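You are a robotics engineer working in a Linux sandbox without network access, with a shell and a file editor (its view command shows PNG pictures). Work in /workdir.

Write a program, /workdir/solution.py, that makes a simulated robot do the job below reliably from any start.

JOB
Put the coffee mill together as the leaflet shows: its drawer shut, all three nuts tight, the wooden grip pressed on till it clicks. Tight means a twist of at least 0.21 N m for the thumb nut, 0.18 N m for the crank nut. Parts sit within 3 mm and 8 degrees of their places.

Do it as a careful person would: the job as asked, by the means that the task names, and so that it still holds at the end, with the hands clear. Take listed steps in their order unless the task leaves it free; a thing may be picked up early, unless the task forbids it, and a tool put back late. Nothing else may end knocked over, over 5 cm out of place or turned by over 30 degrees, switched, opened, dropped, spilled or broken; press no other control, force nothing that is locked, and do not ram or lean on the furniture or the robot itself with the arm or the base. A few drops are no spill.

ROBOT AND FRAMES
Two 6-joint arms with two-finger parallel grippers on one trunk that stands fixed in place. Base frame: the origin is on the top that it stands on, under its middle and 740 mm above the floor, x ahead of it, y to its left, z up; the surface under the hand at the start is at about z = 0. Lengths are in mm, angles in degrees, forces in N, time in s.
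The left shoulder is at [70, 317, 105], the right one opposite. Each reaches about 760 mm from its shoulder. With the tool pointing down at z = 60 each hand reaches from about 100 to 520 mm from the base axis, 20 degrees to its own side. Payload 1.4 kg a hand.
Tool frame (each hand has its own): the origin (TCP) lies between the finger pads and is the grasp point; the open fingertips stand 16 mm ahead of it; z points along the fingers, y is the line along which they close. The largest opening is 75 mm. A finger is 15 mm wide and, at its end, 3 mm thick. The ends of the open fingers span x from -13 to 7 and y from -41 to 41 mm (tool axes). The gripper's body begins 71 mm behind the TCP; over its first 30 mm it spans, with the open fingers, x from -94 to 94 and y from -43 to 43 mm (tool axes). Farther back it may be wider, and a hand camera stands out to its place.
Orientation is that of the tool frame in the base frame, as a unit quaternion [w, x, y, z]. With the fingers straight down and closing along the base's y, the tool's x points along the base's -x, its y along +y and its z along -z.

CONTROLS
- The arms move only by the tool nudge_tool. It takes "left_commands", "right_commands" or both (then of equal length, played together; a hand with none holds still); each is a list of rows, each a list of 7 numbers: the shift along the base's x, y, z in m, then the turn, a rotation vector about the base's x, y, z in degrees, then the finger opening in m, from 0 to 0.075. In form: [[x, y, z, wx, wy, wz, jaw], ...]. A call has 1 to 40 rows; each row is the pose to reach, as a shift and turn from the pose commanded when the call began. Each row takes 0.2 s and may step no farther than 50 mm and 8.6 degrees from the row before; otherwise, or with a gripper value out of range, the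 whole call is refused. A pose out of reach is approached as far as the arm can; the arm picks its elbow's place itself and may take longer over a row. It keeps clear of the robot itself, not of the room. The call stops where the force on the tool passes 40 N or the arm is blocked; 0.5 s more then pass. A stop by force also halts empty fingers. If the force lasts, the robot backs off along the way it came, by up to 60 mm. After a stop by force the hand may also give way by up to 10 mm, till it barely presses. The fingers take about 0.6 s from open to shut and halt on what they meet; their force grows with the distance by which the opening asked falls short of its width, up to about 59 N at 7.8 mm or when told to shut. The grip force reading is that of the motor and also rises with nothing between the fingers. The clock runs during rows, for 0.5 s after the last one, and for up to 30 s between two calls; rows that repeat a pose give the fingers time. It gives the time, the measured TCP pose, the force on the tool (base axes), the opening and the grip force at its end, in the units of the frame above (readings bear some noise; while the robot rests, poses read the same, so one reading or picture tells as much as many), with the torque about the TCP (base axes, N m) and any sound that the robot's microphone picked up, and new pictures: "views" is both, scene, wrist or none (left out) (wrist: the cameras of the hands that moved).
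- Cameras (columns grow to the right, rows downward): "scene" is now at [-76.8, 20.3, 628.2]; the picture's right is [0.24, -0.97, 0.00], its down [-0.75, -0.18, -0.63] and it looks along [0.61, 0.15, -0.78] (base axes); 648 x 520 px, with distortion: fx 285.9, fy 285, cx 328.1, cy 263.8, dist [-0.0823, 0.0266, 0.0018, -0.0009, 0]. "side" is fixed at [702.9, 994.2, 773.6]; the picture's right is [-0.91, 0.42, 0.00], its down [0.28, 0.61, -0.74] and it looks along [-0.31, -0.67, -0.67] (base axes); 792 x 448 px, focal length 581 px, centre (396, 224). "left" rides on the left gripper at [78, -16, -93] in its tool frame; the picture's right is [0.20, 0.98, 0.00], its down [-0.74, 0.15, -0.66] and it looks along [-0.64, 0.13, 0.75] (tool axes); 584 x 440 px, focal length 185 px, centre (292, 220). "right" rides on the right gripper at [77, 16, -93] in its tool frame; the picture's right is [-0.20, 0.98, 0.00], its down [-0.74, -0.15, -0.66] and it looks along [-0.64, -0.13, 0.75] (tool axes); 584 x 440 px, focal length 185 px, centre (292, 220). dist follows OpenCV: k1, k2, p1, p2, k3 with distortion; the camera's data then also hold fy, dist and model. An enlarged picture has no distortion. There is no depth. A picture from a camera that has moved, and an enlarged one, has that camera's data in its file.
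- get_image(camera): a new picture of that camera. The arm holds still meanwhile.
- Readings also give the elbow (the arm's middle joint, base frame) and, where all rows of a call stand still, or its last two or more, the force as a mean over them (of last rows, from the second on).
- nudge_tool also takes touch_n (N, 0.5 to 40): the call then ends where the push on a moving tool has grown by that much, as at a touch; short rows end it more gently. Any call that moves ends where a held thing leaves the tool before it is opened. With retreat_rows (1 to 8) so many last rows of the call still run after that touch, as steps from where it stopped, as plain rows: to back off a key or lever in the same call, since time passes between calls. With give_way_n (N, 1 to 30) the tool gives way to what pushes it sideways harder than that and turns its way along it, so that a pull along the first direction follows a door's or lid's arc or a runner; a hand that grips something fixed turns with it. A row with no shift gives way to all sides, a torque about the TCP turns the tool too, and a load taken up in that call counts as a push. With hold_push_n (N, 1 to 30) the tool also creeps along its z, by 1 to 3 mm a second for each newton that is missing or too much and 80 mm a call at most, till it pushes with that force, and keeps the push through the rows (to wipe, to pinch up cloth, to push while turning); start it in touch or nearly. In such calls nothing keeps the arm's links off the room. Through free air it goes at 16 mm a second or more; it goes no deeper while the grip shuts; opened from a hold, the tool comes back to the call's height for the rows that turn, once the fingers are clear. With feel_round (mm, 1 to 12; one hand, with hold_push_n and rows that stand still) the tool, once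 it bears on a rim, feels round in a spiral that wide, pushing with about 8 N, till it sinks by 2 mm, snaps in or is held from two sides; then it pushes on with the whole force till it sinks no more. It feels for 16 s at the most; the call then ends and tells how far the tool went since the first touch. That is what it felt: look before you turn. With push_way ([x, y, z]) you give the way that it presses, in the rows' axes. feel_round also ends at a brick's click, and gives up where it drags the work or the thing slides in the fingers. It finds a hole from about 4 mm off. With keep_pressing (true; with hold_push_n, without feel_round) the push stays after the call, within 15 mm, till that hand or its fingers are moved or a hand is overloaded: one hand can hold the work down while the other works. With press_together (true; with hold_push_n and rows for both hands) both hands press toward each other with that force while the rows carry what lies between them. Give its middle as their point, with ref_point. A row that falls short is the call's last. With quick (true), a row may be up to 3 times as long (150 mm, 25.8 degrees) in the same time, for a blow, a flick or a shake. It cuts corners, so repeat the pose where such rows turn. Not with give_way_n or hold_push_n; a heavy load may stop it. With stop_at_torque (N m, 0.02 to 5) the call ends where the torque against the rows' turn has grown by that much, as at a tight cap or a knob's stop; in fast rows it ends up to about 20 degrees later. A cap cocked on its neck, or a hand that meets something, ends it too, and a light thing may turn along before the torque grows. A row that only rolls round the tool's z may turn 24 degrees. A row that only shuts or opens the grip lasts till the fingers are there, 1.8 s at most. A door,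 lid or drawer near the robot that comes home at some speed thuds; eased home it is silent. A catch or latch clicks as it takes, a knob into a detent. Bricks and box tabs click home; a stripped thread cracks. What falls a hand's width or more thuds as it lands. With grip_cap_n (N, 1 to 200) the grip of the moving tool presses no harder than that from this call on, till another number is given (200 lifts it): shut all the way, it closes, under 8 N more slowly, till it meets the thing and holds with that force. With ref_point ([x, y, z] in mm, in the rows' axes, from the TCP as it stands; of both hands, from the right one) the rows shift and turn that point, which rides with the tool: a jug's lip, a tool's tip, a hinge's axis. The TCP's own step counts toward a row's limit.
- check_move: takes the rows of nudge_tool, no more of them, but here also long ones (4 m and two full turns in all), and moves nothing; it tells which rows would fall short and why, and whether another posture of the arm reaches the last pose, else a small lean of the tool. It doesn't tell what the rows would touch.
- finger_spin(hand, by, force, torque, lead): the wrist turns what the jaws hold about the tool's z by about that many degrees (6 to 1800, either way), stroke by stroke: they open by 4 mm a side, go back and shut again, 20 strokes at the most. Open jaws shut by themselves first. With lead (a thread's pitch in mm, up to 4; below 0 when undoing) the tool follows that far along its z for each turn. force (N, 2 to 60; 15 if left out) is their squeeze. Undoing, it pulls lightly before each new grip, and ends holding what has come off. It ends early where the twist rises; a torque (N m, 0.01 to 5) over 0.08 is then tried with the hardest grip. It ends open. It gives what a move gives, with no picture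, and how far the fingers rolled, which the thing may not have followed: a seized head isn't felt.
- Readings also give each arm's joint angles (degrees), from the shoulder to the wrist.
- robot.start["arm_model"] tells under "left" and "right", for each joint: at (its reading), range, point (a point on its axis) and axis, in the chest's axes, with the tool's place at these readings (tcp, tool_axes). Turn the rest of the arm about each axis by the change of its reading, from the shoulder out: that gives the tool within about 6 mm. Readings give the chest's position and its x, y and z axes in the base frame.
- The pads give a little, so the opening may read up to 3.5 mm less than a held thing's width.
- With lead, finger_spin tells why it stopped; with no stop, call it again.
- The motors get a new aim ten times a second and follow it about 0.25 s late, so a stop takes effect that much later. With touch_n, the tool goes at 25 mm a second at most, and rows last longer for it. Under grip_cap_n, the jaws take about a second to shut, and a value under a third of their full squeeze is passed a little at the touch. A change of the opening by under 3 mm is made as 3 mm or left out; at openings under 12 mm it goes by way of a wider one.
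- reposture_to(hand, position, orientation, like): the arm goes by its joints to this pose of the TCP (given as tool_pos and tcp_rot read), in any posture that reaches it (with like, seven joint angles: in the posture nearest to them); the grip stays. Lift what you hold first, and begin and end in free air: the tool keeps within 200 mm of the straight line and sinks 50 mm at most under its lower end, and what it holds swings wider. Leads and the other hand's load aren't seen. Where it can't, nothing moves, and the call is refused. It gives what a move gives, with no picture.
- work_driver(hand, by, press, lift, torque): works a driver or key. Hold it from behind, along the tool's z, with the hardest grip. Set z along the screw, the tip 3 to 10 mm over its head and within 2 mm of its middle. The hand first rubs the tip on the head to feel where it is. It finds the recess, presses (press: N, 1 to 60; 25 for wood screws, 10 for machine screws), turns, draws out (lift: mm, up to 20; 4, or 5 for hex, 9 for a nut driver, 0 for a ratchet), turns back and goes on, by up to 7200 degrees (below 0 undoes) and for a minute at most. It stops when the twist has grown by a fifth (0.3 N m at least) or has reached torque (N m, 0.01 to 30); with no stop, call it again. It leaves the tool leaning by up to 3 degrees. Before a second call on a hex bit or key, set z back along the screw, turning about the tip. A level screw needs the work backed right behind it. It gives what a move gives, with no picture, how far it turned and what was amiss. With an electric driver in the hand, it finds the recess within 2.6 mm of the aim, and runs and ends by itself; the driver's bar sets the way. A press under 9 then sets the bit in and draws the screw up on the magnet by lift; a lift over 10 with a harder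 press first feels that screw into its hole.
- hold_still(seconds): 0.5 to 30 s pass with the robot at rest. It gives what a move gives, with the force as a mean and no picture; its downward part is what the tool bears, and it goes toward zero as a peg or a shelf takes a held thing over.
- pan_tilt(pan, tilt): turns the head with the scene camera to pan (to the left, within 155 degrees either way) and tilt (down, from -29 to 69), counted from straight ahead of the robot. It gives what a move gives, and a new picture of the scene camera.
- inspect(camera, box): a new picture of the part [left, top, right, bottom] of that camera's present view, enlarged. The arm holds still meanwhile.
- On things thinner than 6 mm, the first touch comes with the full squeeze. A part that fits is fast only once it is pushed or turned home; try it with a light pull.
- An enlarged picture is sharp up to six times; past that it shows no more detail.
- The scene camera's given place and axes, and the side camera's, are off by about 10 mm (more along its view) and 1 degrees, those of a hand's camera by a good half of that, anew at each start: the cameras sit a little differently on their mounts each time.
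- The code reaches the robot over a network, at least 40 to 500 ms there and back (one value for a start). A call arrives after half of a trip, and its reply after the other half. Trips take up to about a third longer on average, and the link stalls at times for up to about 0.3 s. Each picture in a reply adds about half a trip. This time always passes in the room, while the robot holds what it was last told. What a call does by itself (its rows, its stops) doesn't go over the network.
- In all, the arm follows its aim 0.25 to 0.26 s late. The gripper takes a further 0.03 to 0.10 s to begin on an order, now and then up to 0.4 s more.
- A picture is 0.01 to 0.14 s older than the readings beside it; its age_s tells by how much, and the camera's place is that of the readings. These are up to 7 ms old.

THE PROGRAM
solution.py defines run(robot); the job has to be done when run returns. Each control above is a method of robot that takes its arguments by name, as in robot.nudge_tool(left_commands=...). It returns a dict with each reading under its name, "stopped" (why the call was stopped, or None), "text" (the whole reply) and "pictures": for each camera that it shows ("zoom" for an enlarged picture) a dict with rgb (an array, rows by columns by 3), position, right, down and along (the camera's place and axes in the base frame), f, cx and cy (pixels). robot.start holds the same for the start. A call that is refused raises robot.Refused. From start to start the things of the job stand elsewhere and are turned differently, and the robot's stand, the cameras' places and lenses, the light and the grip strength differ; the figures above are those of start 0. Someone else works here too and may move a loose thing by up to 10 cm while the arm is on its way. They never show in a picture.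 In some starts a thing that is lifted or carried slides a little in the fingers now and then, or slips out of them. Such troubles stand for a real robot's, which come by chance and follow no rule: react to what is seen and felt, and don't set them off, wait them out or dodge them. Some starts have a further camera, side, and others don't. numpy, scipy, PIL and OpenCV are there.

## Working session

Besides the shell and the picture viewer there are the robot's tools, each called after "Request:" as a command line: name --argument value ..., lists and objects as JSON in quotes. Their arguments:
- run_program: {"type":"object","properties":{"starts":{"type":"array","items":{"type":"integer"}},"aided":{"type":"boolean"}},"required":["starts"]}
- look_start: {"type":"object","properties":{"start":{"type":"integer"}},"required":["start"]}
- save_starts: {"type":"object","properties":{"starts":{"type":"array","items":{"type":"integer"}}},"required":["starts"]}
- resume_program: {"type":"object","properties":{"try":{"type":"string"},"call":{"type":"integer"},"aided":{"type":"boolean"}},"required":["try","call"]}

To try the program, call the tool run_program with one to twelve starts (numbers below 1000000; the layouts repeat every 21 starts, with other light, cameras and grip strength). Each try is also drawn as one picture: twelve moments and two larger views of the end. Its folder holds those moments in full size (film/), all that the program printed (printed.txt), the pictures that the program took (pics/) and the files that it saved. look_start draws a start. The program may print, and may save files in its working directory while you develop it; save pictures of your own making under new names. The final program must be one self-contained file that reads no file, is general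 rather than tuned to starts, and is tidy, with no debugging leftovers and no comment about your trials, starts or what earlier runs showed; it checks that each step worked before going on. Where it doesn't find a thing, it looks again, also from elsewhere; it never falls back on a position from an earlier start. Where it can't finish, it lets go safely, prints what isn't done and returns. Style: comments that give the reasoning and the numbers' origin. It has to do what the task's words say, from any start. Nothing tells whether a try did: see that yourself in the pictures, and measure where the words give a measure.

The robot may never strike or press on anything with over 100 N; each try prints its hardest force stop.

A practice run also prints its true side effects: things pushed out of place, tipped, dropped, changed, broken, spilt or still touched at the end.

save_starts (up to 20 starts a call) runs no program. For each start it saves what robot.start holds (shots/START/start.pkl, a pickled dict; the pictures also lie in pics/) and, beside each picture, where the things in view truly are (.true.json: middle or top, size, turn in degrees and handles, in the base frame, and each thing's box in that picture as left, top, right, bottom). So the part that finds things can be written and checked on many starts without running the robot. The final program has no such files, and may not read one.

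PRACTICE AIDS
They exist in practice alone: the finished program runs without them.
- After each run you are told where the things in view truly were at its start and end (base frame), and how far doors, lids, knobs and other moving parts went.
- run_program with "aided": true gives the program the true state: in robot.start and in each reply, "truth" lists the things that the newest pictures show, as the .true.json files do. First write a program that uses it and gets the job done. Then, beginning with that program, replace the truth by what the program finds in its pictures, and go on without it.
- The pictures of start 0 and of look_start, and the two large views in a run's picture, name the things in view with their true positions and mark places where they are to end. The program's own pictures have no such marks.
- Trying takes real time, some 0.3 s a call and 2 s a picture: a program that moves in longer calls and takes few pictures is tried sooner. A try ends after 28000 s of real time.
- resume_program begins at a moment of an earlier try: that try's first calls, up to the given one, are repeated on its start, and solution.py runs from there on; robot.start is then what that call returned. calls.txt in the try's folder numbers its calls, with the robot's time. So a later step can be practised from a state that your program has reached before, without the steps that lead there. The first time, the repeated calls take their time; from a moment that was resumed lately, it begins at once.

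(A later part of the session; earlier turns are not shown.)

```bash
cd /workdir && cat src/h_bench.py src/d_wcolour.py
```

```text
# --------------------------------------------------------------------------------------
# The bench: where the things are, and looking at them with the hand cameras.
# --------------------------------------------------------------------------------------

class Thing:
    """A part. It lies loose on the table, is held by an arm, or sits in the case."""

    def __init__(self, kind, T, bench):
        self.kind, self.bench, self.lying = kind, bench, T
        self.seat = self.holder = None          # its pose in the case's frame; the arm that holds it
        self.turned = 0.0                       # how far a nut has been screwed on
        self.doubt = 5.0                        # how far off its place on the table may be
        self.faint = False                      # whether it was made out only poorly, or in part
        self.unsure = False                     # whether it is being looked for elsewhere, too

    def placed(self, x=None):
        """Its pose under a state of the calibration."""
        bearings = self.bench.bearings
        if self.holder:
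            return bearings.tool(self.holder.side, self.holder.q, x) @ self.holder.hold
        if self.kind is CASE:
            return bearings.case(x)
        return self.lying if self.seat is None else bearings.case(x) @ self.seat

    T = property(placed)

    @property
    def middle(self):
        return apply(self.T, self.kind.middle)

    @property
    def loose(self):
        """Whether it may be picked up and put aside."""
        return self.seat is None and not self.holder and not self.in_block and self.kind not in (CASE, BLOCK, LEAFLET)

    @property
    def in_block(self):
        return self.kind is SPINDLE and self.seat is None and not self.holder and tilt_of(self.lying) < 20

    def blocks(self):
        if tilt_of(self.T) < 20:
            return placed_blocks(self.kind.blocks, flat(*self.T[:2, 3], yaw_of(self.T), self.T[2, 3]))
        # Tipped over, it takes up the box that holds it.
        frame = flat(*self.middle[:2], heading(self.T[:3, 2]))
        points = apply(inv(frame) @ self.T, self.kind.mesh.points)
        return placed_blocks([slab(*np.c_[points.min(0), points.max(0)].ravel())], frame)


def levelled(kind, T, rough):
    """A fitted pose, turned about its middle till it lies as the rough one does."""
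    about = apply(rough, kind.middle)
    if tilt_of(rough) > 60:
        turn = heading(T[:3, 2]) - heading(rough[:3, 2])
    else:
        turn = yaw_of(T) - yaw_of(rough) if kind.period else 0
    return shifted(turned(rough, turn * Z, about), apply(T, kind.middle) - about)


def on_the_table(view, kind, T, rough):
    """A fitted pose, levelled and moved along the line of sight till it is as low as the rough one."""
    eye, middle = view.camera[:3, 3], apply(T, kind.middle)
    return shifted(levelled(kind, T, rough), (middle - eye) * (apply(rough, kind.middle) - middle)[2] / (middle - eye)[2])


class Bench(Rig):
    def __init__(self, robot):
        super().__init__(robot)
        self.things = []
        self.table_tints = {name: table_tint(View(picture)) for name, picture in self.lenses.items()}
        self.shunned = []                   # (side, tool pose, cost) of ways that were barred or went wrong
        self.front_evidence = 0.0           # how much better the case has fitted than its mirror image

    def surroundings(self):
        """Blocks to keep out of, besides the things."""
        return []

    def the(self, kind):
        return next(thing for thing in self.things if thing.kind is kind)

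    def arm_balls(self, side, q, gap):
        """A whole arm, more coarsely."""
        links, T = link_balls(side, q)
        hand = hand_balls(gap, self.bearings.mount(side)[:3, 3])[::-3]
        return np.vstack([links, np.c_[apply(T, hand[:, :3]), hand[:, 3] + 5]])

    def room(self, arm, skip=(), extra=()):
        other = arm.other
        blocks = [thing.blocks() for thing in self.things if thing not in skip and thing is not arm.held]
        return Room(arm.side, self.bearings.mount(arm.side)[:3, 3], blocks + list(extra),
                    self.arm_balls(other.side, other.true_q, other.gap), self.surroundings())

    def travel(self, arm, T, jaw=None, pace=1.0):
        """Go to a pose by a path that keeps clear of everything."""
        load = None
        if arm.held:
            load = balls_of(arm.held.kind)
            load[:, :3] = apply(arm.hold, load[:, :3])
        goal = solve_arm(arm.side, T)
        path = None if goal is None else self.room(arm).path(arm.true_q, goal, arm.gap if jaw is None else max(arm.gap, jaw), load)
        if path is None:
            raise Trouble("there is no free path")
        arm.follow(path, pace, jaw, rest=1)

    def others_than(self, *things, near=None):
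        """The meshes that may hide something near a point."""
        return [(other.kind.mesh, other.T) for other in self.things
                if other not in things and norm((other.middle - near)[:2]) < 140 + other.kind.radius]

    def look(self, name, points=None, around=0.0):
        return self.blank_arms(super().look(name, points, around))

    def look_at(self, thing, name, around):
        return self.look(name, apply(thing.T, thing.kind.mesh.points), max(around, thing.kind.margin))

    def blank_arms(self, view):
        for side, arm in self.arms.items():
            links, T = link_balls(side, arm.true_q)
            hand = hand_balls(arm.gap, self.bearings.mount(side)[:3, 3])
            hand[:, :3] = apply(T, hand[:, :3])
            for balls in (links[:5], links[4:6], links[5:10]) + (() if side == view.name else (links[9:], hand[:-8], hand[-8:])):
                fill(view.blind, view, (balls[:, None, :3] + balls[:, 3:, None] * SPHERE).reshape(-1, 3), grow=4)
        return view

    def colours(self, view, without=()):
        """A view's colours, with the robot and the known things covered."""
        colours = Colours(view, self.table_tints[view.name])
        for mesh in view.hiders:
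            fill(colours.covered, view, apply(view.camera, mesh.points), mesh.faces, 1.5)
        for mesh in FIXTURES:
            fill(colours.covered, view, mesh.points, grow=5)
        for thing in self.things:
            if thing not in without:
                self.cover(colours, thing)
        return colours

    @staticmethod
    def cover(colours, thing):
        mesh = thing.kind.mesh
        if thing.kind is LEAFLET:
            fill(colours.covered, colours.view, apply(thing.T, np.vstack([mesh.points, [(-210, 195, 0), (210, 195, 0)]])), grow=8)
        else:
            fill(colours.covered, colours.view, apply(thing.T, mesh.points), mesh.faces, 3.5)

    def spare(self, name, thing):
        """Millimetres to leave around a thing so that it is surely in an enlarged picture."""
        doubt = self.bearings.doubt(Viewpoint(name, self.given(name), self.bearings), thing.placed, thing.middle)
        return 4 + 3 * math.sqrt(np.trace(doubt[:3, :3]) / 3)

    def sight_case(self, name, least=0.45):
        """Learn from a picture of the case. Gives the fit, or None."""
        case = self.the(CASE)
        view = self.look_at(case, name, self.spare(name, case))
        others = self.others_than(case, near=case.middle)
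        fit = self.bearings.learn(view, CASE.mesh, self.bearings.case, others, least=least)
        if fit and self.front_evidence < 0.5 and not any(thing.seat is not None for thing in self.things):
            # Only the plinth, the label and the drawer's opening tell its front from its back.
            both = [refine([view], CASE.mesh, fit.T @ flat(0, 0, turn), spread(0.5, 0.2), case.middle, others) for turn in (0, 180)]
            self.front_evidence += both[0].cover - both[1].cover
            if self.front_evidence < 0:
                self.bearings.x[Bearings.PLACE[2]] += 180
                self.front_evidence *= -1
        return fit

    def sight_fingers(self, arm):
        """Learn the camera's mount from a picture of the fingers."""
        tips = [(x, y * (arm.gap / 2 + 8), z) for x, z in ((0, 15), (0, -35), (-35, -30)) for y in (-1, 1)]
        view = self.look(arm.side, apply(arm.T, tips), 14)
        view.hiders = []
        return self.bearings.learn(view, finger_mesh(arm.gap), lambda x: self.bearings.tool(arm.side, view.given, x),
                                   noise=spread(0.5, 0.3), least=0.6)

    def sight_loose(self, thing, name):
        """Fit a thing on the table about where it is thought to be. Gives the view and the fit, or None."""
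        kind, T = thing.kind, thing.T
        view = self.look_at(thing, name, self.spare(name, thing) + 2.5 * thing.doubt)
        colours, others = self.colours(view, [thing]), self.others_than(thing, near=thing.middle)
        blurred = self.bearings.doubt(view, thing.placed, thing.middle)

        def fitted(guess, prior):
            # Far from the case, a hand may be up to 5 mm higher or lower than the calibration has it.
            fits = [locate(view, kind.mesh, guess, prior + spread((0, 0, up), (up / 8, up / 8, 0)), apply(guess, kind.middle), others, tries=4, restarts=6)
                    for up in ((0.3,) if name == "scene" else (0.8, 4))]
            return fits[-1] if fits[-1].cover > fits[0].cover + 0.06 or fits[0].strain > 4 else fits[0]

        def guesses():
            yield T, blurred + spread((thing.doubt, thing.doubt, 0), (0.2, 0.2, 1.5 * thing.doubt))
            # Failing that, its colours show where to begin.
            stance = pose(-T[:3, 3] * (1, 1, 0)) @ T
            for blob in colours.blobs()[:4] if thing.loose else ():
                if colours.area(kind.paint, blob) > 0.2 * kind.paint_area:
                    for _, guess in colours.guess(kind, stance, blob)[:2]:
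                        yield guess, blurred / 4 + spread((2, 2, 1), (0.2, 0.2, 6))

        for fit in itertools.starmap(fitted, guesses()):
            # The spindle is too thin to show a colour.
            if fit.cover > 0.4 and fit.strain < 6 and (kind is SPINDLE or colours.agreement(kind.mesh, fit.T)[0][0] > 0.3):
                return view, fit
        return None

    def sight_seated(self, thing, name, shift, turn):
        """Fit a part that is on the mill, allowing it so much play. Gives the fit, or None."""
        kind = thing.kind
        view = self.look_at(thing, name, 8 + 2.5 * np.max(shift))
        pivot = thing.T[:3, 3]
        prior = self.bearings.doubt(view, thing.placed, pivot) + spread(shift, turn, self.bearings.case()) + spread(0.7, 0.2)
        fit = locate(view, kind.mesh, thing.T, prior, pivot, self.others_than(thing, near=thing.middle), tries=4, restarts=6)
        return fit if fit.cover > 0.4 and fit.count > 40 and fit.strain < 5 else None

    def sight_spindle(self, name):
        """The spindle leans by up to 5 degrees, most of all under the crank. Gives its top as the
        rings and the hub around it show it, or None."""
        stack = [thing for thing in self.things if thing.kind in (SPINDLE, GRIND_RING, LOCK_RING, CRANK) and thing.seat is not None]
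        C = self.bearings.case()
        mesh = join([SPINDLE_END] + [(CRANK_HUB if thing.kind is CRANK else thing.kind.mesh).at(pose((0, 0, FITTINGS[thing.kind].seat)))
                                     for thing in stack if thing.kind is not SPINDLE])
        view, foot = self.look(name, apply(C, mesh.points), 25), apply(C, (0, 0, SPINDLE_FOOT))
        prior = self.bearings.doubt(view, self.bearings.case, foot) + spread(1.2, (1.2, 1.2, 0))
        fit = locate(view, mesh, C, prior, foot, self.others_than(*stack, near=foot), tries=4, restarts=8)
        return apply(fit.T, (0, 0, SPINDLE_TOP)) if fit.cover > 0.4 and fit.strain < 5 else None

    def sight_held(self, arm, slip=1.0, tilt=3.0):
        """Measure how the thing sits in the fingers. The pads fix its sideways place, but it
        may have slid on them or turned about the line on which they close."""
        thing = arm.held
        view = self.look_at(thing, arm.side, 4 + 4 * slip)
        prior = spread((0.15 * slip, 0.6, 1.5 * slip), (1.0, tilt * slip, 1.5), rz(heading(arm.T[:3, 1]) - 90))
        fit = locate(view, thing.kind.mesh, thing.T, prior, apply(arm.T, (0, 0, 8)), self.others_than(thing, near=thing.middle),
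                     tries=3, restarts=6)
        if fit.cover < 0.4:
            return None
        arm.hold = inv(arm.T) @ fit.T
        return fit

    def sight_tilt(self, arm):
        """A hand's own camera hardly tells whether a thin rod tilts toward it, so another one is asked."""
        thing, pivot, closing = arm.held, apply(arm.T, (0, 0, 8)), arm.T[:3, 1]
        for name in ("scene", arm.other.side):
            view = self.look_at(thing, name, 12)
            prior = self.bearings.doubt(view, thing.placed, pivot) + spread(1.0, (0.3, 3, 0.3), rz(heading(closing) - 90))
            fit = locate(view, thing.kind.mesh, thing.T, prior, pivot, self.others_than(thing, near=thing.middle), tries=4, restarts=4)
            if fit.cover > 0.5 and closing @ fit.covariance[3:, 3:] @ closing < 1:
                arm.hold = inv(arm.T) @ turned(thing.T, closing * (fit.step[3:] @ closing), pivot)
                self.sight_held(arm, tilt=0.3)
                return fit
        return None


# --------------------------------------------------------------------------------------
# Colour. Light and colour cast differ from camera to camera, so a pixel's tint (log red/green,
# log blue/green, log green) is counted from the table's. Each paint is the box of tints that
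# its faces were measured to have.
# --------------------------------------------------------------------------------------

DARK = ((0.07, 0.07, -1.6), (0.15, 0.15, -0.45))
PALE_WOOD = ((0.20, -0.27, -0.8), (0.40, -0.12, 0.4))
YELLOW = ((0.10, -0.60, -0.8), (0.38, -0.25, 0.7))
PAINTS = {"table": ((-0.02, -0.03, -1.0), (0.035, 0.035, 0.5)),
          "black": DARK, "iron": DARK, "plinth": DARK,
          "steel": ((0.07, 0.07, -0.3), (0.14, 0.14, 0.6)),
          "mirror": ((-0.02, -0.02, -1.0), (0.045, 0.045, -0.25)),      # bright steel mirrors the table in its sides
          "white": ((0.065, -0.02, -0.5), (0.14, 0.06, 0.6)),
          "beech": PALE_WOOD, "oak": PALE_WOOD,
          "brass": YELLOW, "bronze": YELLOW,
          "walnut": ((0.22, -0.14, -1.4), (0.45, 0.03, -0.25)),
          "red": ((0.50, -0.02, -1.7), (1.20, 0.15, -0.4)),
          "blue": ((-0.40, 0.30, -0.9), (-0.05, 0.80, 0.3))}
TINT_BLUR = vec(0.03, 0.03, 0.15)


def tints(view):
    logs = np.log(cv2.GaussianBlur(view.rgb.astype(np.float32), (0, 0), 1.0) + 6)
    return np.dstack([logs[..., 0] - logs[..., 1], logs[..., 2] - logs[..., 1], logs[..., 1]])


def table_tint(view):
    """The table is the greenest of the picture's common tints."""
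    tint = tints(view)[::4, ::4].reshape(-1, 3)
    counts, reds, blues = np.histogram2d(tint[:, 0], tint[:, 1], 100, [[-0.5, 0.5], [-0.6, 0.4]])
    counts = ndimage.gaussian_filter(counts, 1.5)
    peaks = np.argwhere((counts == ndimage.maximum_filter(counts, 7)) & (counts > 0.06 * counts.max()))
    red, blue = peaks[peaks.sum(1).argmin()]
    return np.median(tint[np.abs(tint[:, :2] - (reds[red], blues[blue]) - 0.005).max(1) < 0.03], 0)


def fill(mask, view, points, faces=None, grow=0.0):
    """Mark where a mesh, or else the hull of some points, shows in a view, `grow` mm wider."""
    local = view.local(points)
    ahead = local[:, 2] > 15
    if ahead.sum() < 3:
        return
    at = np.round(np.clip(view.pixels(local), -5000, 5000)).astype(np.int32)
    width = int(min(2 * grow * view.f / np.median(local[ahead, 2]), 200))
    for corners in [cv2.convexHull(at[ahead])] if faces is None else at[faces[ahead[faces].all(1)]]:
        cv2.fillConvexPoly(mask, corners, 1)
        if width > 1:
            cv2.polylines(mask, [corners], True, 1, width)


class Colours:
    """What the pixels of a view look like. Those of `covered` tell nothing, since the robot or a
    known thing shows there; those of `beyond` lie past the table's edge."""

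    def __init__(self, view, table):
        self.view, self.tint, self._likeness = view, tints(view) - table, {}
        # The table is brighter in some places than in others.
        sample = self.tint[::6, ::6].reshape(-1, 3)
        self.tint[..., 2] -= np.median(np.r_[np.zeros(300), sample[np.abs(sample[:, :2]).max(1) < 0.04, 2]])
        self.covered, self.beyond = view.blind.copy(), np.ones_like(view.blind)
        green = cv2.findNonZero(cv2.morphologyEx((self.like("table") > 0.7).astype(np.uint8), cv2.MORPH_OPEN, np.ones((7, 7))))
        self.table_hull = np.zeros((0, 2), np.int32) if green is None else cv2.convexHull(green)[:, 0]
        if len(self.table_hull):
            cv2.fillConvexPoly(self.beyond, self.table_hull, 0)

    def like(self, paint):
        if PAINTS[paint] not in self._likeness:
            low, high = np.array(PAINTS[paint], np.float32)
            out = np.maximum(np.maximum(low - self.tint, self.tint - high), 0) / TINT_BLUR.astype(np.float32)
            self._likeness[PAINTS[paint]] = np.exp(-0.5 * np.einsum("ijk,ijk->ij", out, out))
        return self._likeness[PAINTS[paint]]

    def blobs(self, keen=False, least=50.0):
        """Patches of over `least` square mm that are neither table nor known, as pixels; largest first.
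        From afar, bright steel has the table's tint; a `keen` look takes any light or dark speck as well."""
        strange = self.like("table") < 0.4
        if keen:
            light = np.clip(self.tint[..., 2] * 50 + 128, 0, 255).astype(np.uint8)
            strange |= cv2.absdiff(light, cv2.medianBlur(light, 21)) > 14
        strange = (strange & (self.covered == 0) & (self.beyond == 0)).astype(np.uint8)
        count, labels, stats, middles = cv2.connectedComponentsWithStats(cv2.morphologyEx(strange, cv2.MORPH_OPEN, np.ones((2, 2))))
        areas = stats[:, 4] * (self.view.local(self.view.on_level(middles, 0))[:, 2] / self.view.f) ** 2
        return [np.argwhere(labels == k)[:, ::-1] for k in 1 + np.argsort(-areas[1:]) if areas[k] > least]

    def area(self, paint, blob):
        """The square mm of a blob that show a paint."""
        depth = self.view.local(self.view.on_level(blob.mean(0), 0))[2]
        return self.like(paint)[blob[:, 1], blob[:, 0]].sum() * (depth / self.view.f) ** 2

    def agreement(self, mesh, T, shifts=((0, 0),)):
        """How well a mesh's paints show where it is drawn, with bare table around it: up to 1, for
        each of these shifts in pixels. Also the share of it that is in sight."""
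        view = self.view
        points, paints, _ = patches(view, mesh, T, count=70)
        known = np.isin(paints, list(PAINTS))
        inner, paints = view.project(apply(T, points[known])), paints[known]
        hull = cv2.convexHull(np.clip(view.project(apply(T, mesh.points)), -5000, 5000).astype(np.float32))[:, 0]
        if len(inner) < 5 or len(hull) < 3:
            return np.zeros(len(shifts)), np.zeros(len(shifts))
        ends = np.cumsum(np.linalg.norm(hull - np.roll(hull, 1, 0), axis=1))
        outer = np.column_stack([np.interp(np.arange(32) / 32 * ends[-1], ends, hull[:, k], period=ends[-1]) for k in (0, 1)])
        away = outer - outer.mean(0)
        lengths = np.linalg.norm(away, axis=1, keepdims=True) + 1e-9
        outer += away / lengths * (2 + 0.12 * lengths.mean())

        def looked_up(at):
            spots = np.round(at + np.asarray(shifts)[:, None]).astype(int)
            x, y = np.clip(spots, 0, view.size.astype(int) - 1).transpose(2, 0, 1)
            return x, y, view.inside(spots, 0) & (self.covered[y, x] == 0)

        x, y, open_ = looked_up(inner)
        own = np.zeros(x.shape)
        for paint in set(paints):
            own[:, paints == paint] = self.like(paint)[y[:, paints == paint], x[:, paints == paint]]
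        inside = ((1.3 * own - 0.3 - 0.4 * self.like("table")[y, x] * (paints != "mirror")) * open_).sum(1) / (open_.sum(1) + 0.05 * len(inner))
        shown = open_.mean(1)
        x, y, open_ = looked_up(outer)
        open_ &= self.beyond[y, x] == 0
        main = max(sorted(set(paints)), key=lambda paint: (paint != "mirror") * (paints == paint).sum())
        outside = ((self.like("table")[y, x] - self.like(main)[y, x]) * open_).sum(1) / (open_.sum(1) + 3)
        return 0.6 * inside + 0.45 * outside, shown

    def guess(self, kind, stance, blob):
        """The best poses of a thing on this blob by its colours: (agreement, pose), best first."""
        view, middle = self.view, apply(stance, kind.middle) * (1, 1, 0)
        centre = view.on_level(blob.mean(0), 0)
        size = kind.radius * view.f / view.local(centre)[2]
        stride = max(size / 6, 1.5)
        spots = np.unique(np.round(blob[::int(stride)] / stride), axis=0) * stride
        spots = np.unique(np.vstack([spots + stride * vec(i, j) for i in (-2, 0, 2) for j in (-2, 0, 2)]), axis=0)
        spots = spots[::len(spots) // 3000 + 1]
        period = kind.period if abs(stance[2, 2]) > 0.9 else 360
        found = []
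        for yaw in range(0, period or 1, 15):
            at = centre
            # The perspective changes over a large blob, so the mesh is drawn again where it did best.
            for _ in range(2):
                T = flat(*at[:2], yaw) @ pose(-middle) @ stance
                score, shown = self.agreement(kind.mesh, T, spots - view.project(at))
                score *= np.clip(shown / 0.6, 0, 1)
                before, at = at, view.on_level(spots[score.argmax()], 0)
                if norm(at - before) < 25:
                    break
            found.append((float(score.max()), shifted(T, at - before)))
        found.sort(key=lambda pair: -pair[0])
        return [(score, T) for k, (score, T) in enumerate(found)
                if all(abs(wrap(rotvec(T @ inv(P))[2], period or 1)) > 20 for _, P in found[:k])]

    def straight_feet(self, length):
        """Poses of boards that face the camera: where the table ends on a straight line of this length."""
        view, bare = self.view, (self.like("table") > 0.5).astype(np.uint8)
        inner = cv2.erode(1 - self.beyond, np.ones((9, 9))) & (1 - self.covered)
        ends = cv2.dilate(bare, np.ones((3, 3))) & (1 - bare) & inner
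        points = view.on_level(np.argwhere(ends)[:, ::-1], 0)
        points = points[np.linalg.norm(points, axis=1) < 1200]
        # Along a line, its edge counts for it, bare table against it, and what is covered neither way.
        support = np.where(cv2.dilate(ends, np.ones((3, 3))), 1, np.where(self.covered, 0.2, -bare.astype(float))).astype(np.float32)
        marks, window = np.arange(-1200, 1200, 10.0), round(length / 10)
        stencil = np.r_[-np.ones(3), np.ones(window), -np.ones(3)] / window
        found = []
        for yaw in range(0, 180, 2):
            counts, offsets = np.histogram(points @ along(yaw + 90), np.arange(-1200, 1200, 5))
            for k in np.argsort(-counts)[:3]:
                line = np.outer(marks, along(yaw)) + (offsets[k] + 2.5) * along(yaw + 90)
                at = view.project(line)
                score = np.convolve(view.sample(at, support) * view.inside(at), stencil, "same")
                T = flat(*line[score.argmax(), :2], yaw)
                found.append((score.max(), T if T[:3, 1] @ (T[:3, 3] - view.camera[:3, 3]) > 0 else T @ flat(0, 0, 180)))
        kept = []
        for score, T in sorted(found, key=lambda pair: -pair[0]):
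            if score > 0.35 and all(distance > 70 or angle > 15 for distance, angle in (apart(T, P) for P in kept)):
                kept.append(T)
        return kept[:5]
```

```bash
cd /workdir && cat src/j_grasps.py src/l_hands.py
```

```text
# --------------------------------------------------------------------------------------
# How each part can be gripped, and how it goes on.
# --------------------------------------------------------------------------------------

class Grasp:
    """The tool's pose in a part's frame, the width between the pads, and how much it is disliked."""

    def __init__(self, width, tool, cost=0.0, opening=None):
        self.width, self.tool, self.cost = width, tool, cost
        self.opening = min(75.0, width + 16) if opening is None else opening


def pinch(width, low, depth, lean, facing=0.0, point=(0, 0), cost=0.0):
    """The fingertips go down to `low`; the pads bear on `depth` mm above that, over `point`."""
    R = tool_rot(facing, lean)
    # The pad's middle line runs 19 degrees off the tool's z, and the tip is 11 mm wide.
    beyond = min(depth / 2 * math.tan(math.radians(lean - 19)), 10)
    tip = vec(*point, low + 5.5 * abs(math.sin(math.radians(lean)))) + beyond * along(facing)
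    return Grasp(width, pose(tip - R @ FINGER_TIP, R), cost + max(-lean, 0) / 10 + max(lean - 45, 0) / 10)


def pinch_at(width, point, lean, facing=0.0, cost=0.0):
    """A point is taken in the middle of the pads, 7 mm from their tips."""
    R = tool_rot(facing, lean)
    return Grasp(width, pose(point - R @ (-2, 0, FINGER_TIP[2] - 7), R), cost)


def clear_of(kind, grasps, play=2):
    """The grasps in which nothing but the pads touches the part."""
    blocks = placed_blocks(kind.blocks, np.eye(4))

    def clear(grasp, gap):
        balls = hand_balls(gap, vec(78, 0, -93))
        return gaps_to(blocks, np.c_[apply(grasp.tool, balls[:, :3]), balls[:, 3]]).min() > 0.3

    return [grasp for grasp in grasps if clear(grasp, grasp.width + play) and clear(grasp, grasp.opening)]


# Above the spindle the arm needs a lean of 35 or more. Past 48 the camera meets the table,
# unless the fingertips stay higher. Much lean also reaches farthest; leaning back reaches nearest.
LEANS = (-33, -20, 0, 15, 28, 35, 41, 47)
ROUND = range(0, 360, 15)
GRASPS = {kind: [pinch(*numbers, lean) for lean in LEANS] for kind, numbers in (
    (WASHER, (19, 1.5, 6)), (CONE, (24, 1.5, 4)), (SLEEVE, (18, 8, 14)), (THUMB_NUT, (28.8, 5, 8)), (COVER, (58, 8.5, 7)),
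    (GRIND_RING, (37, 2, 9)), (LOCK_RING, (26, 1.5, 6)), (CRANK_NUT, (27.4, 4, 10)), (BURR, (35.4, 10, 10)))}
GRASPS[COVER].append(pinch(58, 10, 4, 50, cost=2))
GRASPS[BURR].append(pinch(35.4, 13, 6, 51, cost=2))
GRASPS[SPINDLE] = clear_of(SPINDLE, [pinch(6, low, 25, lean, cost=abs(lean - 35) / 10) for low in (52, 72) for lean in (-10, 10, 25, 40, 55, 70)], 3)
GRASPS[HOPPER] = clear_of(HOPPER, [pinch(57, low, depth, lean, facing, cost=cost) for facing in range(0, 180, 15) for low, depth, leans, cost in (
    (25, 20, (15, 35, 45, 54), 0), (35, 20, (0, 45, 59), 1), (46, 9, (64,), 3)) for lean in leans])
GRASPS[CRANK] = clear_of(CRANK, [pinch(14, 1.5, 8, lean, facing, (32, 0)) for facing in (0, 180) for lean in LEANS]
                         + [pinch(23.8, 2.5, 10, lean, facing, cost=3) for facing in ROUND for lean in (0, 35, 46)]
                         + [pinch(8, 13, 12, lean, facing, (CRANK_THROW, 0), 9) for facing in ROUND for lean in (20, 50)])
# The grip lies on its side, so the lean on the mill is that on the table and 85 more.
GRASPS[GRIP] = ([pinch_at(24, (0, 0, 10), lean) for lean in (55, 65, 75, 85, 100, 115, 130)]
                + [pinch_at(24, (0, 0, 10), -lean, 180) for lean in (50, 65, 80, 95, 115)])
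# The drawer goes in held across its box or, less firmly, by its front: 7.5 mm thick, and 11.3 below the box's rim.
GRASPS[DRAWER] = clear_of(DRAWER, [pinch(55, 18, 15, lean, facing, (0, y), y / 10) for lean in (-20, 0, 20, 35, 45, 52)
                                   for facing in (90, 270) for y in (14, 24, 34, 46)]
                          + [pinch(9.5, 37, 6, lean, facing, (0, -3.8), 6) for lean in (-15, 0, 15, 30, 45, 57) for facing in (0, 180)])
# Grasps that only serve to put a part elsewhere: the drawer by whichever end is in reach, the grip by its ends.
SHIFTS = {DRAWER: clear_of(DRAWER, [pinch(55, 24, 10, lean, facing, (0, y), 7) for lean in (45, 55) for facing in (90, 270) for y in (60, 82)]
                           + [pinch(width, low, 7, lean, facing + turn, point, 12) for lean in (45, 55) for turn in (0, 180) for width, low, facing, point in (
                               (9.5, 34, 0, (-22, -2.5)), (9.5, 34, 0, (22, -2.5)), (3.4, 26, 0, (0, 94.3)), (18.5, 19, 90, (0, -24)))]),
          GRIP: [Grasp(38, inv(GRIP.stances[0]) @ pinch(38, 7, 12, lean, facing, (19, 0)).tool, 8, 50) for lean in LEANS for facing in (90, 270)]}
# It is shut by the knob: pinched, or else pushed with the side of the shut fingers.
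DRAWER_SHUTS = (clear_of(DRAWER, [pinch(18.5, 19, 8, lean, facing, (0, -24)) for lean in (-25, -12, 0, 15, 40, 52) for facing in (90, 270)])
                + [Grasp(0, pinch(0, 17, 10, lean, facing, (0, -33.5)).tool, 6, 0) for lean in (-15, 0, 20, 35, 48) for facing in (0, 180)])
# The case can't be lifted. It is slid, pinched between the burr's recess and the top's edge.
CASE_GRASPS = [pinch(41.2, 82.5, 6, lean, facing, (0, y)) for lean in (-15, 0, 15, 30, 42, 52) for facing in (0, 180) for y in (-39.2, 39.2)]
# In the crank's frame: holding its pin, turning it by the grip, and squeezing the grip on against its underside.
PIN_GRASPS = [pinch_at(8, (CRANK_THROW, 0, 23), lean, facing) for lean in (50, 70, 90) for facing in ROUND]
KNOB_GRASPS = [pinch_at(27, (CRANK_THROW, 0, 34), lean, facing) for lean in (50, 70, 90) for facing in ROUND]
SQUEEZES = [Grasp(48, pose((CRANK_THROW, 0, 26), tool_rot(facing, 90) @ rz(roll)) @ pose((3, 0, -3)), opening=75) for facing in ROUND for roll in (-90, 90)]
# Holes by which a thing out of reach can be raked in: their middles and radii.
HOOKS = {kind: [((0, 0, kind.height), 4.8)] for kind in (WASHER, THUMB_NUT, COVER, GRIND_RING, LOCK_RING)}
HOOKS.update({BURR: [((0, 0, BURR.height), 13.9)], CRANK: [((0, 0, 13.6), 4)], HOPPER: [((x, 0, 5.2), 4.9) for x in (-STUD_OUT, STUD_OUT)],
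              DRAWER: [((0, y, 35.4), 20) for y in (24, 48, 72)]})


def askew_grasps(kind):
    """A last resort for putting a part elsewhere: each grasp, turned a little about its pads in every
    way. The lower finger is lifted off the table, and the higher one must still bear on the part."""
    stance, grasps = kind.stances[0], []
    for grasp, tilt, lean, turn in itertools.product(GRASPS[kind] + SHIFTS.get(kind, []), (0, -6, 6, -12, 12), (0, -6, 6), (0, 7)):
        T = stance @ grasp.tool
        T = turned(T, tilt * np.cross(T[:3, 1], Z) + lean * T[:3, 1] + turn * Z, apply(T, FINGER_TIP))
        lowest, slope = apply(T, TIP_CORNERS * (1, 0, 1))[:, 2].min(), abs(T[2, 1])
        lift = max(1.2 + slope * (grasp.width / 2 + 8) - lowest, 0)
        if lowest + lift + slope * grasp.width / 2 < apply(stance, kind.mesh.points)[:, 2].max() - 3:
            grasps.append(Grasp(grasp.width, inv(stance) @ shifted(T, lift * Z), grasp.cost + (abs(tilt) + abs(lean)) / 6, grasp.width + 10))
    return clear_of(kind, grasps) if len(kind.blocks) > 1 else grasps


def likes(kind, T=None):
    """The turns about its own axis that leave a part as it was; none count while it lies on its side."""
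    lying = T is not None and 45 < tilt_of(T) < 135
    return [pose(R=rz(turn)) for turn in ([0] if lying else range(0, 360, kind.period or 15))]


def backed_off(T, distance):
    """The pose from which the tool comes in: between straight above and straight behind."""
    return shifted(T, distance * unit(2 * Z - T[:3, 2]))


class Fitting:
    """How a part goes on; all heights are those of its bottom. It ends at `seat`, may catch at the
    `gates` unless it is within `capture` mm, and is let go at `release`. Where its turn matters,
    a miss is also answered with the `twists`."""

    def __init__(self, seat, gates, capture, release=None, twists=(0,), hover=None):
        self.seat, self.gates, self.capture, self.twists = seat, gates, capture, twists
        self.release = seat if release is None else release
        self.hover = gates[0] + 12 if hover is None else hover


SPINDLE_TOP, SQUARE_END = SPINDLE_FOOT + SPINDLE_LENGTH, SPINDLE_FOOT + SQUARE_TOP
DRAWER_SEAT = pose((0, -54.9, 14))
# The first three rings slide the last of their way, since the hand can't follow them down the spindle.
FITTINGS = {BURR: Fitting(HEX_FLOOR, [CASE_TOP], 1.3, twists=(0, 0, 3, -3)),
            SPINDLE: Fitting(SPINDLE_FOOT, [HEX_FLOOR], 1.3, hover=114),
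            WASHER: Fitting(85, [SPINDLE_TOP, SQUARE_END], 3, 140),
            CONE: Fitting(93, [SPINDLE_TOP, SQUARE_END], 3, 140),
            SLEEVE: Fitting(115, [SPINDLE_TOP, SQUARE_END], 3, 162),
            HOPPER: Fitting(CASE_TOP, [STUD_TOP], 1.6, twists=(0, 0, 1.5, -1.5), hover=SPINDLE_TOP + 8),
            THUMB_NUT: Fitting(94.6, [STUD_TOP], 1.5, 102.3),
            COVER: Fitting(142, [SPINDLE_TOP, SQUARE_END, 147.3], 2.5),
            GRIND_RING: Fitting(158, [SPINDLE_TOP, SQUARE_END], 3, 159.5),
            LOCK_RING: Fitting(170, [SPINDLE_TOP, SQUARE_END], 3, 171.5),
            CRANK: Fitting(178, [SPINDLE_TOP, SQUARE_END], 1.2, twists=(0, 0, 14, -14, 30, -30)),
            CRANK_NUT: Fitting(191.4, [SPINDLE_TOP], 1.5, 198),
            GRIP: Fitting(188, [206], 1.4, 194)}


def seat_of(kind, crank=0.0, stud=0.0):
    """A part's place in the case's frame, when the crank points that way."""
    if kind is DRAWER:
        return DRAWER_SEAT
    T = flat(stud, 0, crank if kind in (CRANK, GRIP) else 0, FITTINGS[kind].seat)
    return T @ pose((CRANK_THROW, 0, 0)) if kind is GRIP else T


def mill_blocks(C, before, crank=0.0):
    """The case at C with the parts that go on before this one. The thumb nuts hide beside the hopper."""
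    kinds = itertools.takewhile(lambda kind: kind is not before, [DRAWER, *FITTINGS])
    return [placed_blocks(CASE.blocks, C)] + [placed_blocks(kind.blocks, C @ seat_of(kind, crank)) for kind in kinds if kind is not THUMB_NUT]


# --------------------------------------------------------------------------------------
# Taking, moving and putting down.
# --------------------------------------------------------------------------------------

class Hands(Planner):
    def __init__(self, robot):
        super().__init__(robot)
        self.under_way = None

    def begin(self, way):
        """Give the way's arm, with the other one out of its way."""
        arm, self.under_way = self.arms[way.side], way
        self.park(arm.other, avoid=way.balls)
        for T in way.tight:
            if not arm.may_reach(T, way.grasp.opening):
                self.shunned.append((way.side, T, math.inf))
                raise Barred("the arm would meet the robot")
        return arm

    def vet(self, way):
        """Find out whether a way is barred before anything is picked up for it."""
        if way.tight:
            self.begin(way)

    def settle(self, arm, T, within=0.45, tries=6):
        """The joints stick and stop some 0.5 mm off, at random; nudge them till the TCP is at T."""
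        for _ in range(tries):
            if norm((T[:3, 3] - arm.T[:3, 3]) * (1, 1, 0.5)) < within:
                return
            arm.trim(0.7)
            arm.play([arm.command_for(T)] * 2)

    def sink(self, arm, T, speed=25):
        """Lower the hand to T. Gives whether it got there: the joints' friction alone leaves it
        up to 1.2 mm short, and beyond that the arm bears on something with 3 N for each mm."""
        arm.line(T, speed=speed, rest=1)
        if 1.0 < arm.T[2, 3] - T[2, 3] < 2.0:
            arm.line(shifted(T, -1.5 * Z), speed=speed, rest=1)
        return arm.T[2, 3] - T[2, 3] < 1.0

    def come_in(self, arm, T, via):
        """The last of the way to a grasp, after the hand's droop has been made good."""
        arm.trim()
        barred = "would meet" in arm.line(via, T, speed=60, rest=1)["text"]
        # Friction alone leaves it up to 8 mm off, but then each nudge helps.
        before, off = 9.0, norm(arm.T[:3, 3] - T[:3, 3])
        while 0.9 < off < before - 1:
            self.settle(arm, T, 0.9, 1)
            before, off = off, norm(arm.T[:3, 3] - T[:3, 3])
        if off > 3.5:
            arm.line(via, speed=60)
            raise Trouble("the arm would meet the robot" if barred else "the fingers meet something")

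    def close_on(self, arm, grasp, what, back=None, **options):
        """The pads give, so the opening reads about a millimetre under the width."""
        arm.grip(0, **options)
        if abs(arm.gap - grasp.width + 1) > 3:
            arm.grip(grasp.opening)
            arm.line(backed_off(arm.aimed, 30) if back is None else back, speed=60)
            raise Trouble(f"the fingers missed the {what}")

    def approach(self, arm, thing, way, distance=40):
        """Come near a thing on the table and look at it. Gives the way's goal as the hand's camera has it."""
        self.travel(arm, backed_off(way.goal @ way.grasp.tool, distance), way.grasp.opening)
        seen = self.sight_loose(thing, arm.side)
        if seen is None:
            self.forget(thing)
            raise Trouble(f"the {thing.kind.name} isn't where it was")
        before, T = thing.T, levelled(thing.kind, seen[1].T, thing.T)
        thing.lying, thing.doubt = shifted(T, (before - T)[2, 3] * Z), 3.0
        distance, angle = apart(before, thing.lying)
        if distance > 20 + thing.kind.radius / 5 or angle > 15:
            raise Trouble(f"the {thing.kind.name} has been moved")
        return T @ inv(before) @ way.goal

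    def take_thing(self, thing, way):
        arm, grasp = self.begin(way), way.grasp
        seen = self.approach(arm, thing, way)
        T = seen @ grasp.tool
        self.come_in(arm, T, backed_off(T, 20))
        self.close_on(arm, grasp, thing.kind.name)
        # Closing, the pads have centred it between them.
        hold = inv(arm.T) @ seen
        arm.held, arm.grasp, thing.holder = thing, grasp, arm
        arm.hold = shifted(hold, -(hold @ grasp.tool)[1, 3] * Y)
        arm.line(shifted(arm.aimed, 40 * Z) if thing.kind is SPINDLE else backed_off(arm.aimed, 32), speed=60, rest=1)
        arm.trim()
        self.check_hold(arm)

    @staticmethod
    def check_grip(arm):
        if arm.gap < arm.grasp.width - 4.5:
            raise Trouble(f"the {arm.held.kind.name} has slipped out")

    def check_hold(self, arm):
        """See that the thing is still in the fingers, and how."""
        self.check_grip(arm)
        return self.sight_held(arm) or self.sight_held(arm, slip=3)

    def let_go(self, arm, seat=None, more=10):
        thing = arm.held
        thing.seat, thing.holder, arm.held = seat, None, None
        arm.grip(min(75, arm.grasp.width + more))

    def put_down(self, way):
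        arm = self.begin(way)
        thing = arm.held
        self.travel(arm, backed_off(way.goal @ inv(arm.hold), 30))
        arm.trim()
        self.check_hold(arm)
        T = way.goal @ inv(arm.hold)
        arm.line(shifted(T, 5 * Z), speed=60)
        self.sink(arm, shifted(T, 0.5 * Z))
        thing.lying = levelled(thing.kind, thing.T, way.goal)
        thing.lying, thing.doubt = shifted(thing.lying, (way.goal - thing.lying)[2, 3] * Z), 3.0
        self.let_go(arm, more=14)
        arm.line(backed_off(arm.aimed, 35))
        arm.trim()

    def rake(self, thing, way):
        """Draw or push a thing along the table, and see how far it has come."""
        arm = self.begin(way)
        T = self.approach(arm, thing, way, 30) @ way.grasp.tool
        arm.trim()
        arm.line(shifted(T, 8 * Z), speed=40, rest=1)
        self.settle(arm, shifted(T, 8 * Z), 0.7, 3)
        arm.line(T, speed=20, rest=1)
        arm.line(shifted(T, way.extra), speed=25)
        arm.line(backed_off(shifted(T, way.extra), 30), rest=1)
        thing.lying, thing.doubt = shifted(thing.lying, way.extra / 2), 10.0
        seen = self.sight_loose(thing, arm.side)
        if seen:
            self.lay(thing, *seen)
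        else:
            self.forget(thing)
            raise Trouble(f"the {thing.kind.name} was lost from sight")

    def clear(self, way, keep_out=None, depth=0):
        """Move the first loose thing out of a way."""
        if depth > 2:
            raise Trouble("too much is in the way")
        self.shift(way.blockers[0], (), way.balls if keep_out is None else np.vstack([way.balls, keep_out]), depth + 1)

    def shift(self, thing, wanted=(), keep_out=None, depth=0):
        """Make one move toward having a thing where a wanted way can take it, or else out of the way."""
        judge = Judge(self, [thing])

        def holds_by(grasps):
            return ranked(way for side in SIDES for grasp in grasps for way in judge.picks(thing.kind, thing.T, side, grasp)[:1])

        far = min(norm(thing.middle - foot) for foot in ARM_FOOT.values()) > 560
        holds = holds_by(GRASPS[thing.kind] + SHIFTS.get(thing.kind, []))
        way = best(holds) or far and self.rake_way(thing)
        if not way:
            holds = holds_by(askew_grasps(thing.kind))
            way = best(holds) or self.push_way(thing)
        if way is None:
            raise Trouble(f"the {thing.kind.name} is out of reach")
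        if way.blockers:
            return self.clear(way, keep_out, depth)
        if not holds:
            return self.rake(thing, way)
        # A few of each arm's holds are enough to choose from.
        holds = [hold for side in SIDES for hold in [hold for hold in holds if hold.side == side and not hold.blockers][:4]]
        plan = self.put_aside_way(thing, holds, wanted, keep_out) or self.put_aside_way(thing, holds, (), keep_out)
        if plan is None:
            raise Trouble(f"there is no room for the {thing.kind.name}")
        self.vet(plan[1])
        self.take_thing(thing, plan[0])
        return self.put_down(plan[1])

    def put_away(self, arm):
        """Put what the hand holds down on a free spot."""
        hold = Way(arm.side, Grasp(arm.grasp.width, inv(arm.hold)), None, 0, None, [])
        plan = self.put_aside_way(arm.held, [hold])
        if plan is None:
            raise Trouble(f"there is no room for the {arm.held.kind.name}")
        self.put_down(plan[1])

    def fetch(self, kind, find_ways):
        """Get a part into a hand such that one of the ways to put it on is open. Gives that way."""
        for _ in range(14):
            ways = find_ways()
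            if not ways:
                raise Trouble(f"no hand can put the {kind.name} on")
            arm = next((arm for arm in self.arms.values() if arm.held), None)
            if arm:
                way = best(way for way in ways if way.side == arm.side and way.grasp is arm.grasp and arm.held.kind is kind)
                if way:
                    self.begin(way)
                    return way
                self.put_away(arm)
            things = [thing for thing in self.things if thing.kind is kind and thing.seat is None]
            if ways[0].blockers and ways[0].blockers[0] not in things:
                self.clear(ways[0])
                continue
            # Putting it down and taking it anew is worth 12 points of a way's score.
            good = [way for way in ways if set(way.blockers) <= set(things) and (way.score > ways[0].score - 12 or kind is SPINDLE)]
            options = [(way.score + pick.score, thing, way, pick) for thing in things for judge in [Judge(self, [thing])]
                       for way in good for pick in judge.picks(kind, thing.T, way.side, way.grasp)[:1]]
            if options:
                _, thing, way, pick = max(options, key=lambda option: option[0])
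                if not pick.blockers:
                    self.vet(way)
                    self.take_thing(thing, pick)
                    self.begin(way)
                    return way
                if thing.in_block:
                    self.clear(pick)
                    continue
            thing = min(things, key=lambda thing: norm(thing.middle - ARM_FOOT[ways[0].side]))
            if thing.in_block:
                raise Trouble("no hand reaches both the spindle and the case")
            self.shift(thing, good[:6] or ways[:1])
        raise Trouble(f"the {kind.name} couldn't be brought to hand")

    def slide_case(self, way):
        """The case drags with some 12 N, which bends the soft wrist by 10 degrees. So it goes by short
        steps, each aimed past its goal by most of what the joints are lagging."""
        arm, grasp = self.begin(way), way.grasp
        self.travel(arm, shifted(self.bearings.case() @ grasp.tool, 35 * Z), grasp.opening)
        self.find_case(arm.side)
        T = self.bearings.case() @ grasp.tool
        self.come_in(arm, T, shifted(T, 15 * Z))
        self.close_on(arm, grasp, CASE.name)
        hold = inv(arm.T) @ self.bearings.case()
        try:
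            for _ in range(70):
                now = arm.T @ hold
                now = flat(*now[:2, 3], yaw_of(now))
                self.bearings.forget_case(now, 6, 5)
                distance, angle = apart(now, way.goal)
                if distance < 5 and angle < 3 or arm.gap < grasp.width - 6:
                    break
                wanted = solve_arm(arm.side, between(now, way.goal, min(1, 12 / (distance + 1e-6), 5 / (angle + 1e-6))) @ inv(hold))
                aimed = solve_arm(arm.side, arm.aim)
                if wanted is None or aimed is None:
                    break
                aim = forward(arm.side, aimed + 0.9 * (wanted - arm.true_q))
                arm.play([between(arm.aim, aim, share) for share in (1 / 3, 2 / 3, 1)], pressing=True)
        finally:
            arm.line(arm.T, rest=1)
            arm.grip(grasp.opening)
            arm.line(shifted(arm.aimed, 35 * Z), rest=1)
            arm.trim()
        if not self.find_case(arm.side):
            self.park(arm)
            if not self.find_case("scene"):
                raise Trouble("the case was lost from sight")

    def next_slide(self, needs):
        """`needs` pairs what a slide should aim at with what is enough, the best pair first.
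        Gives the slide to make, or None if the case may stay."""
        for aim, enough in needs:
            if enough(self.bearings.case()):
                return None
            way = self.case_move(aim) or self.case_move(enough)
            if way:
                return way
        raise Trouble("there is no place for the case at which the hands can work")

    def place_case(self, *needs):
        for _ in range(12):
            way = self.next_slide(needs)
            if way is None:
                return
            judge = Judge(self)
            for _ in range(12):
                way.blockers = judge.in_the_way(way.balls)[0]
                if not way.blockers:
                    self.slide_case(way)
                    break
                self.clear(way)
                judge = Judge(self)
        raise Trouble("the case couldn't be brought within reach")
```

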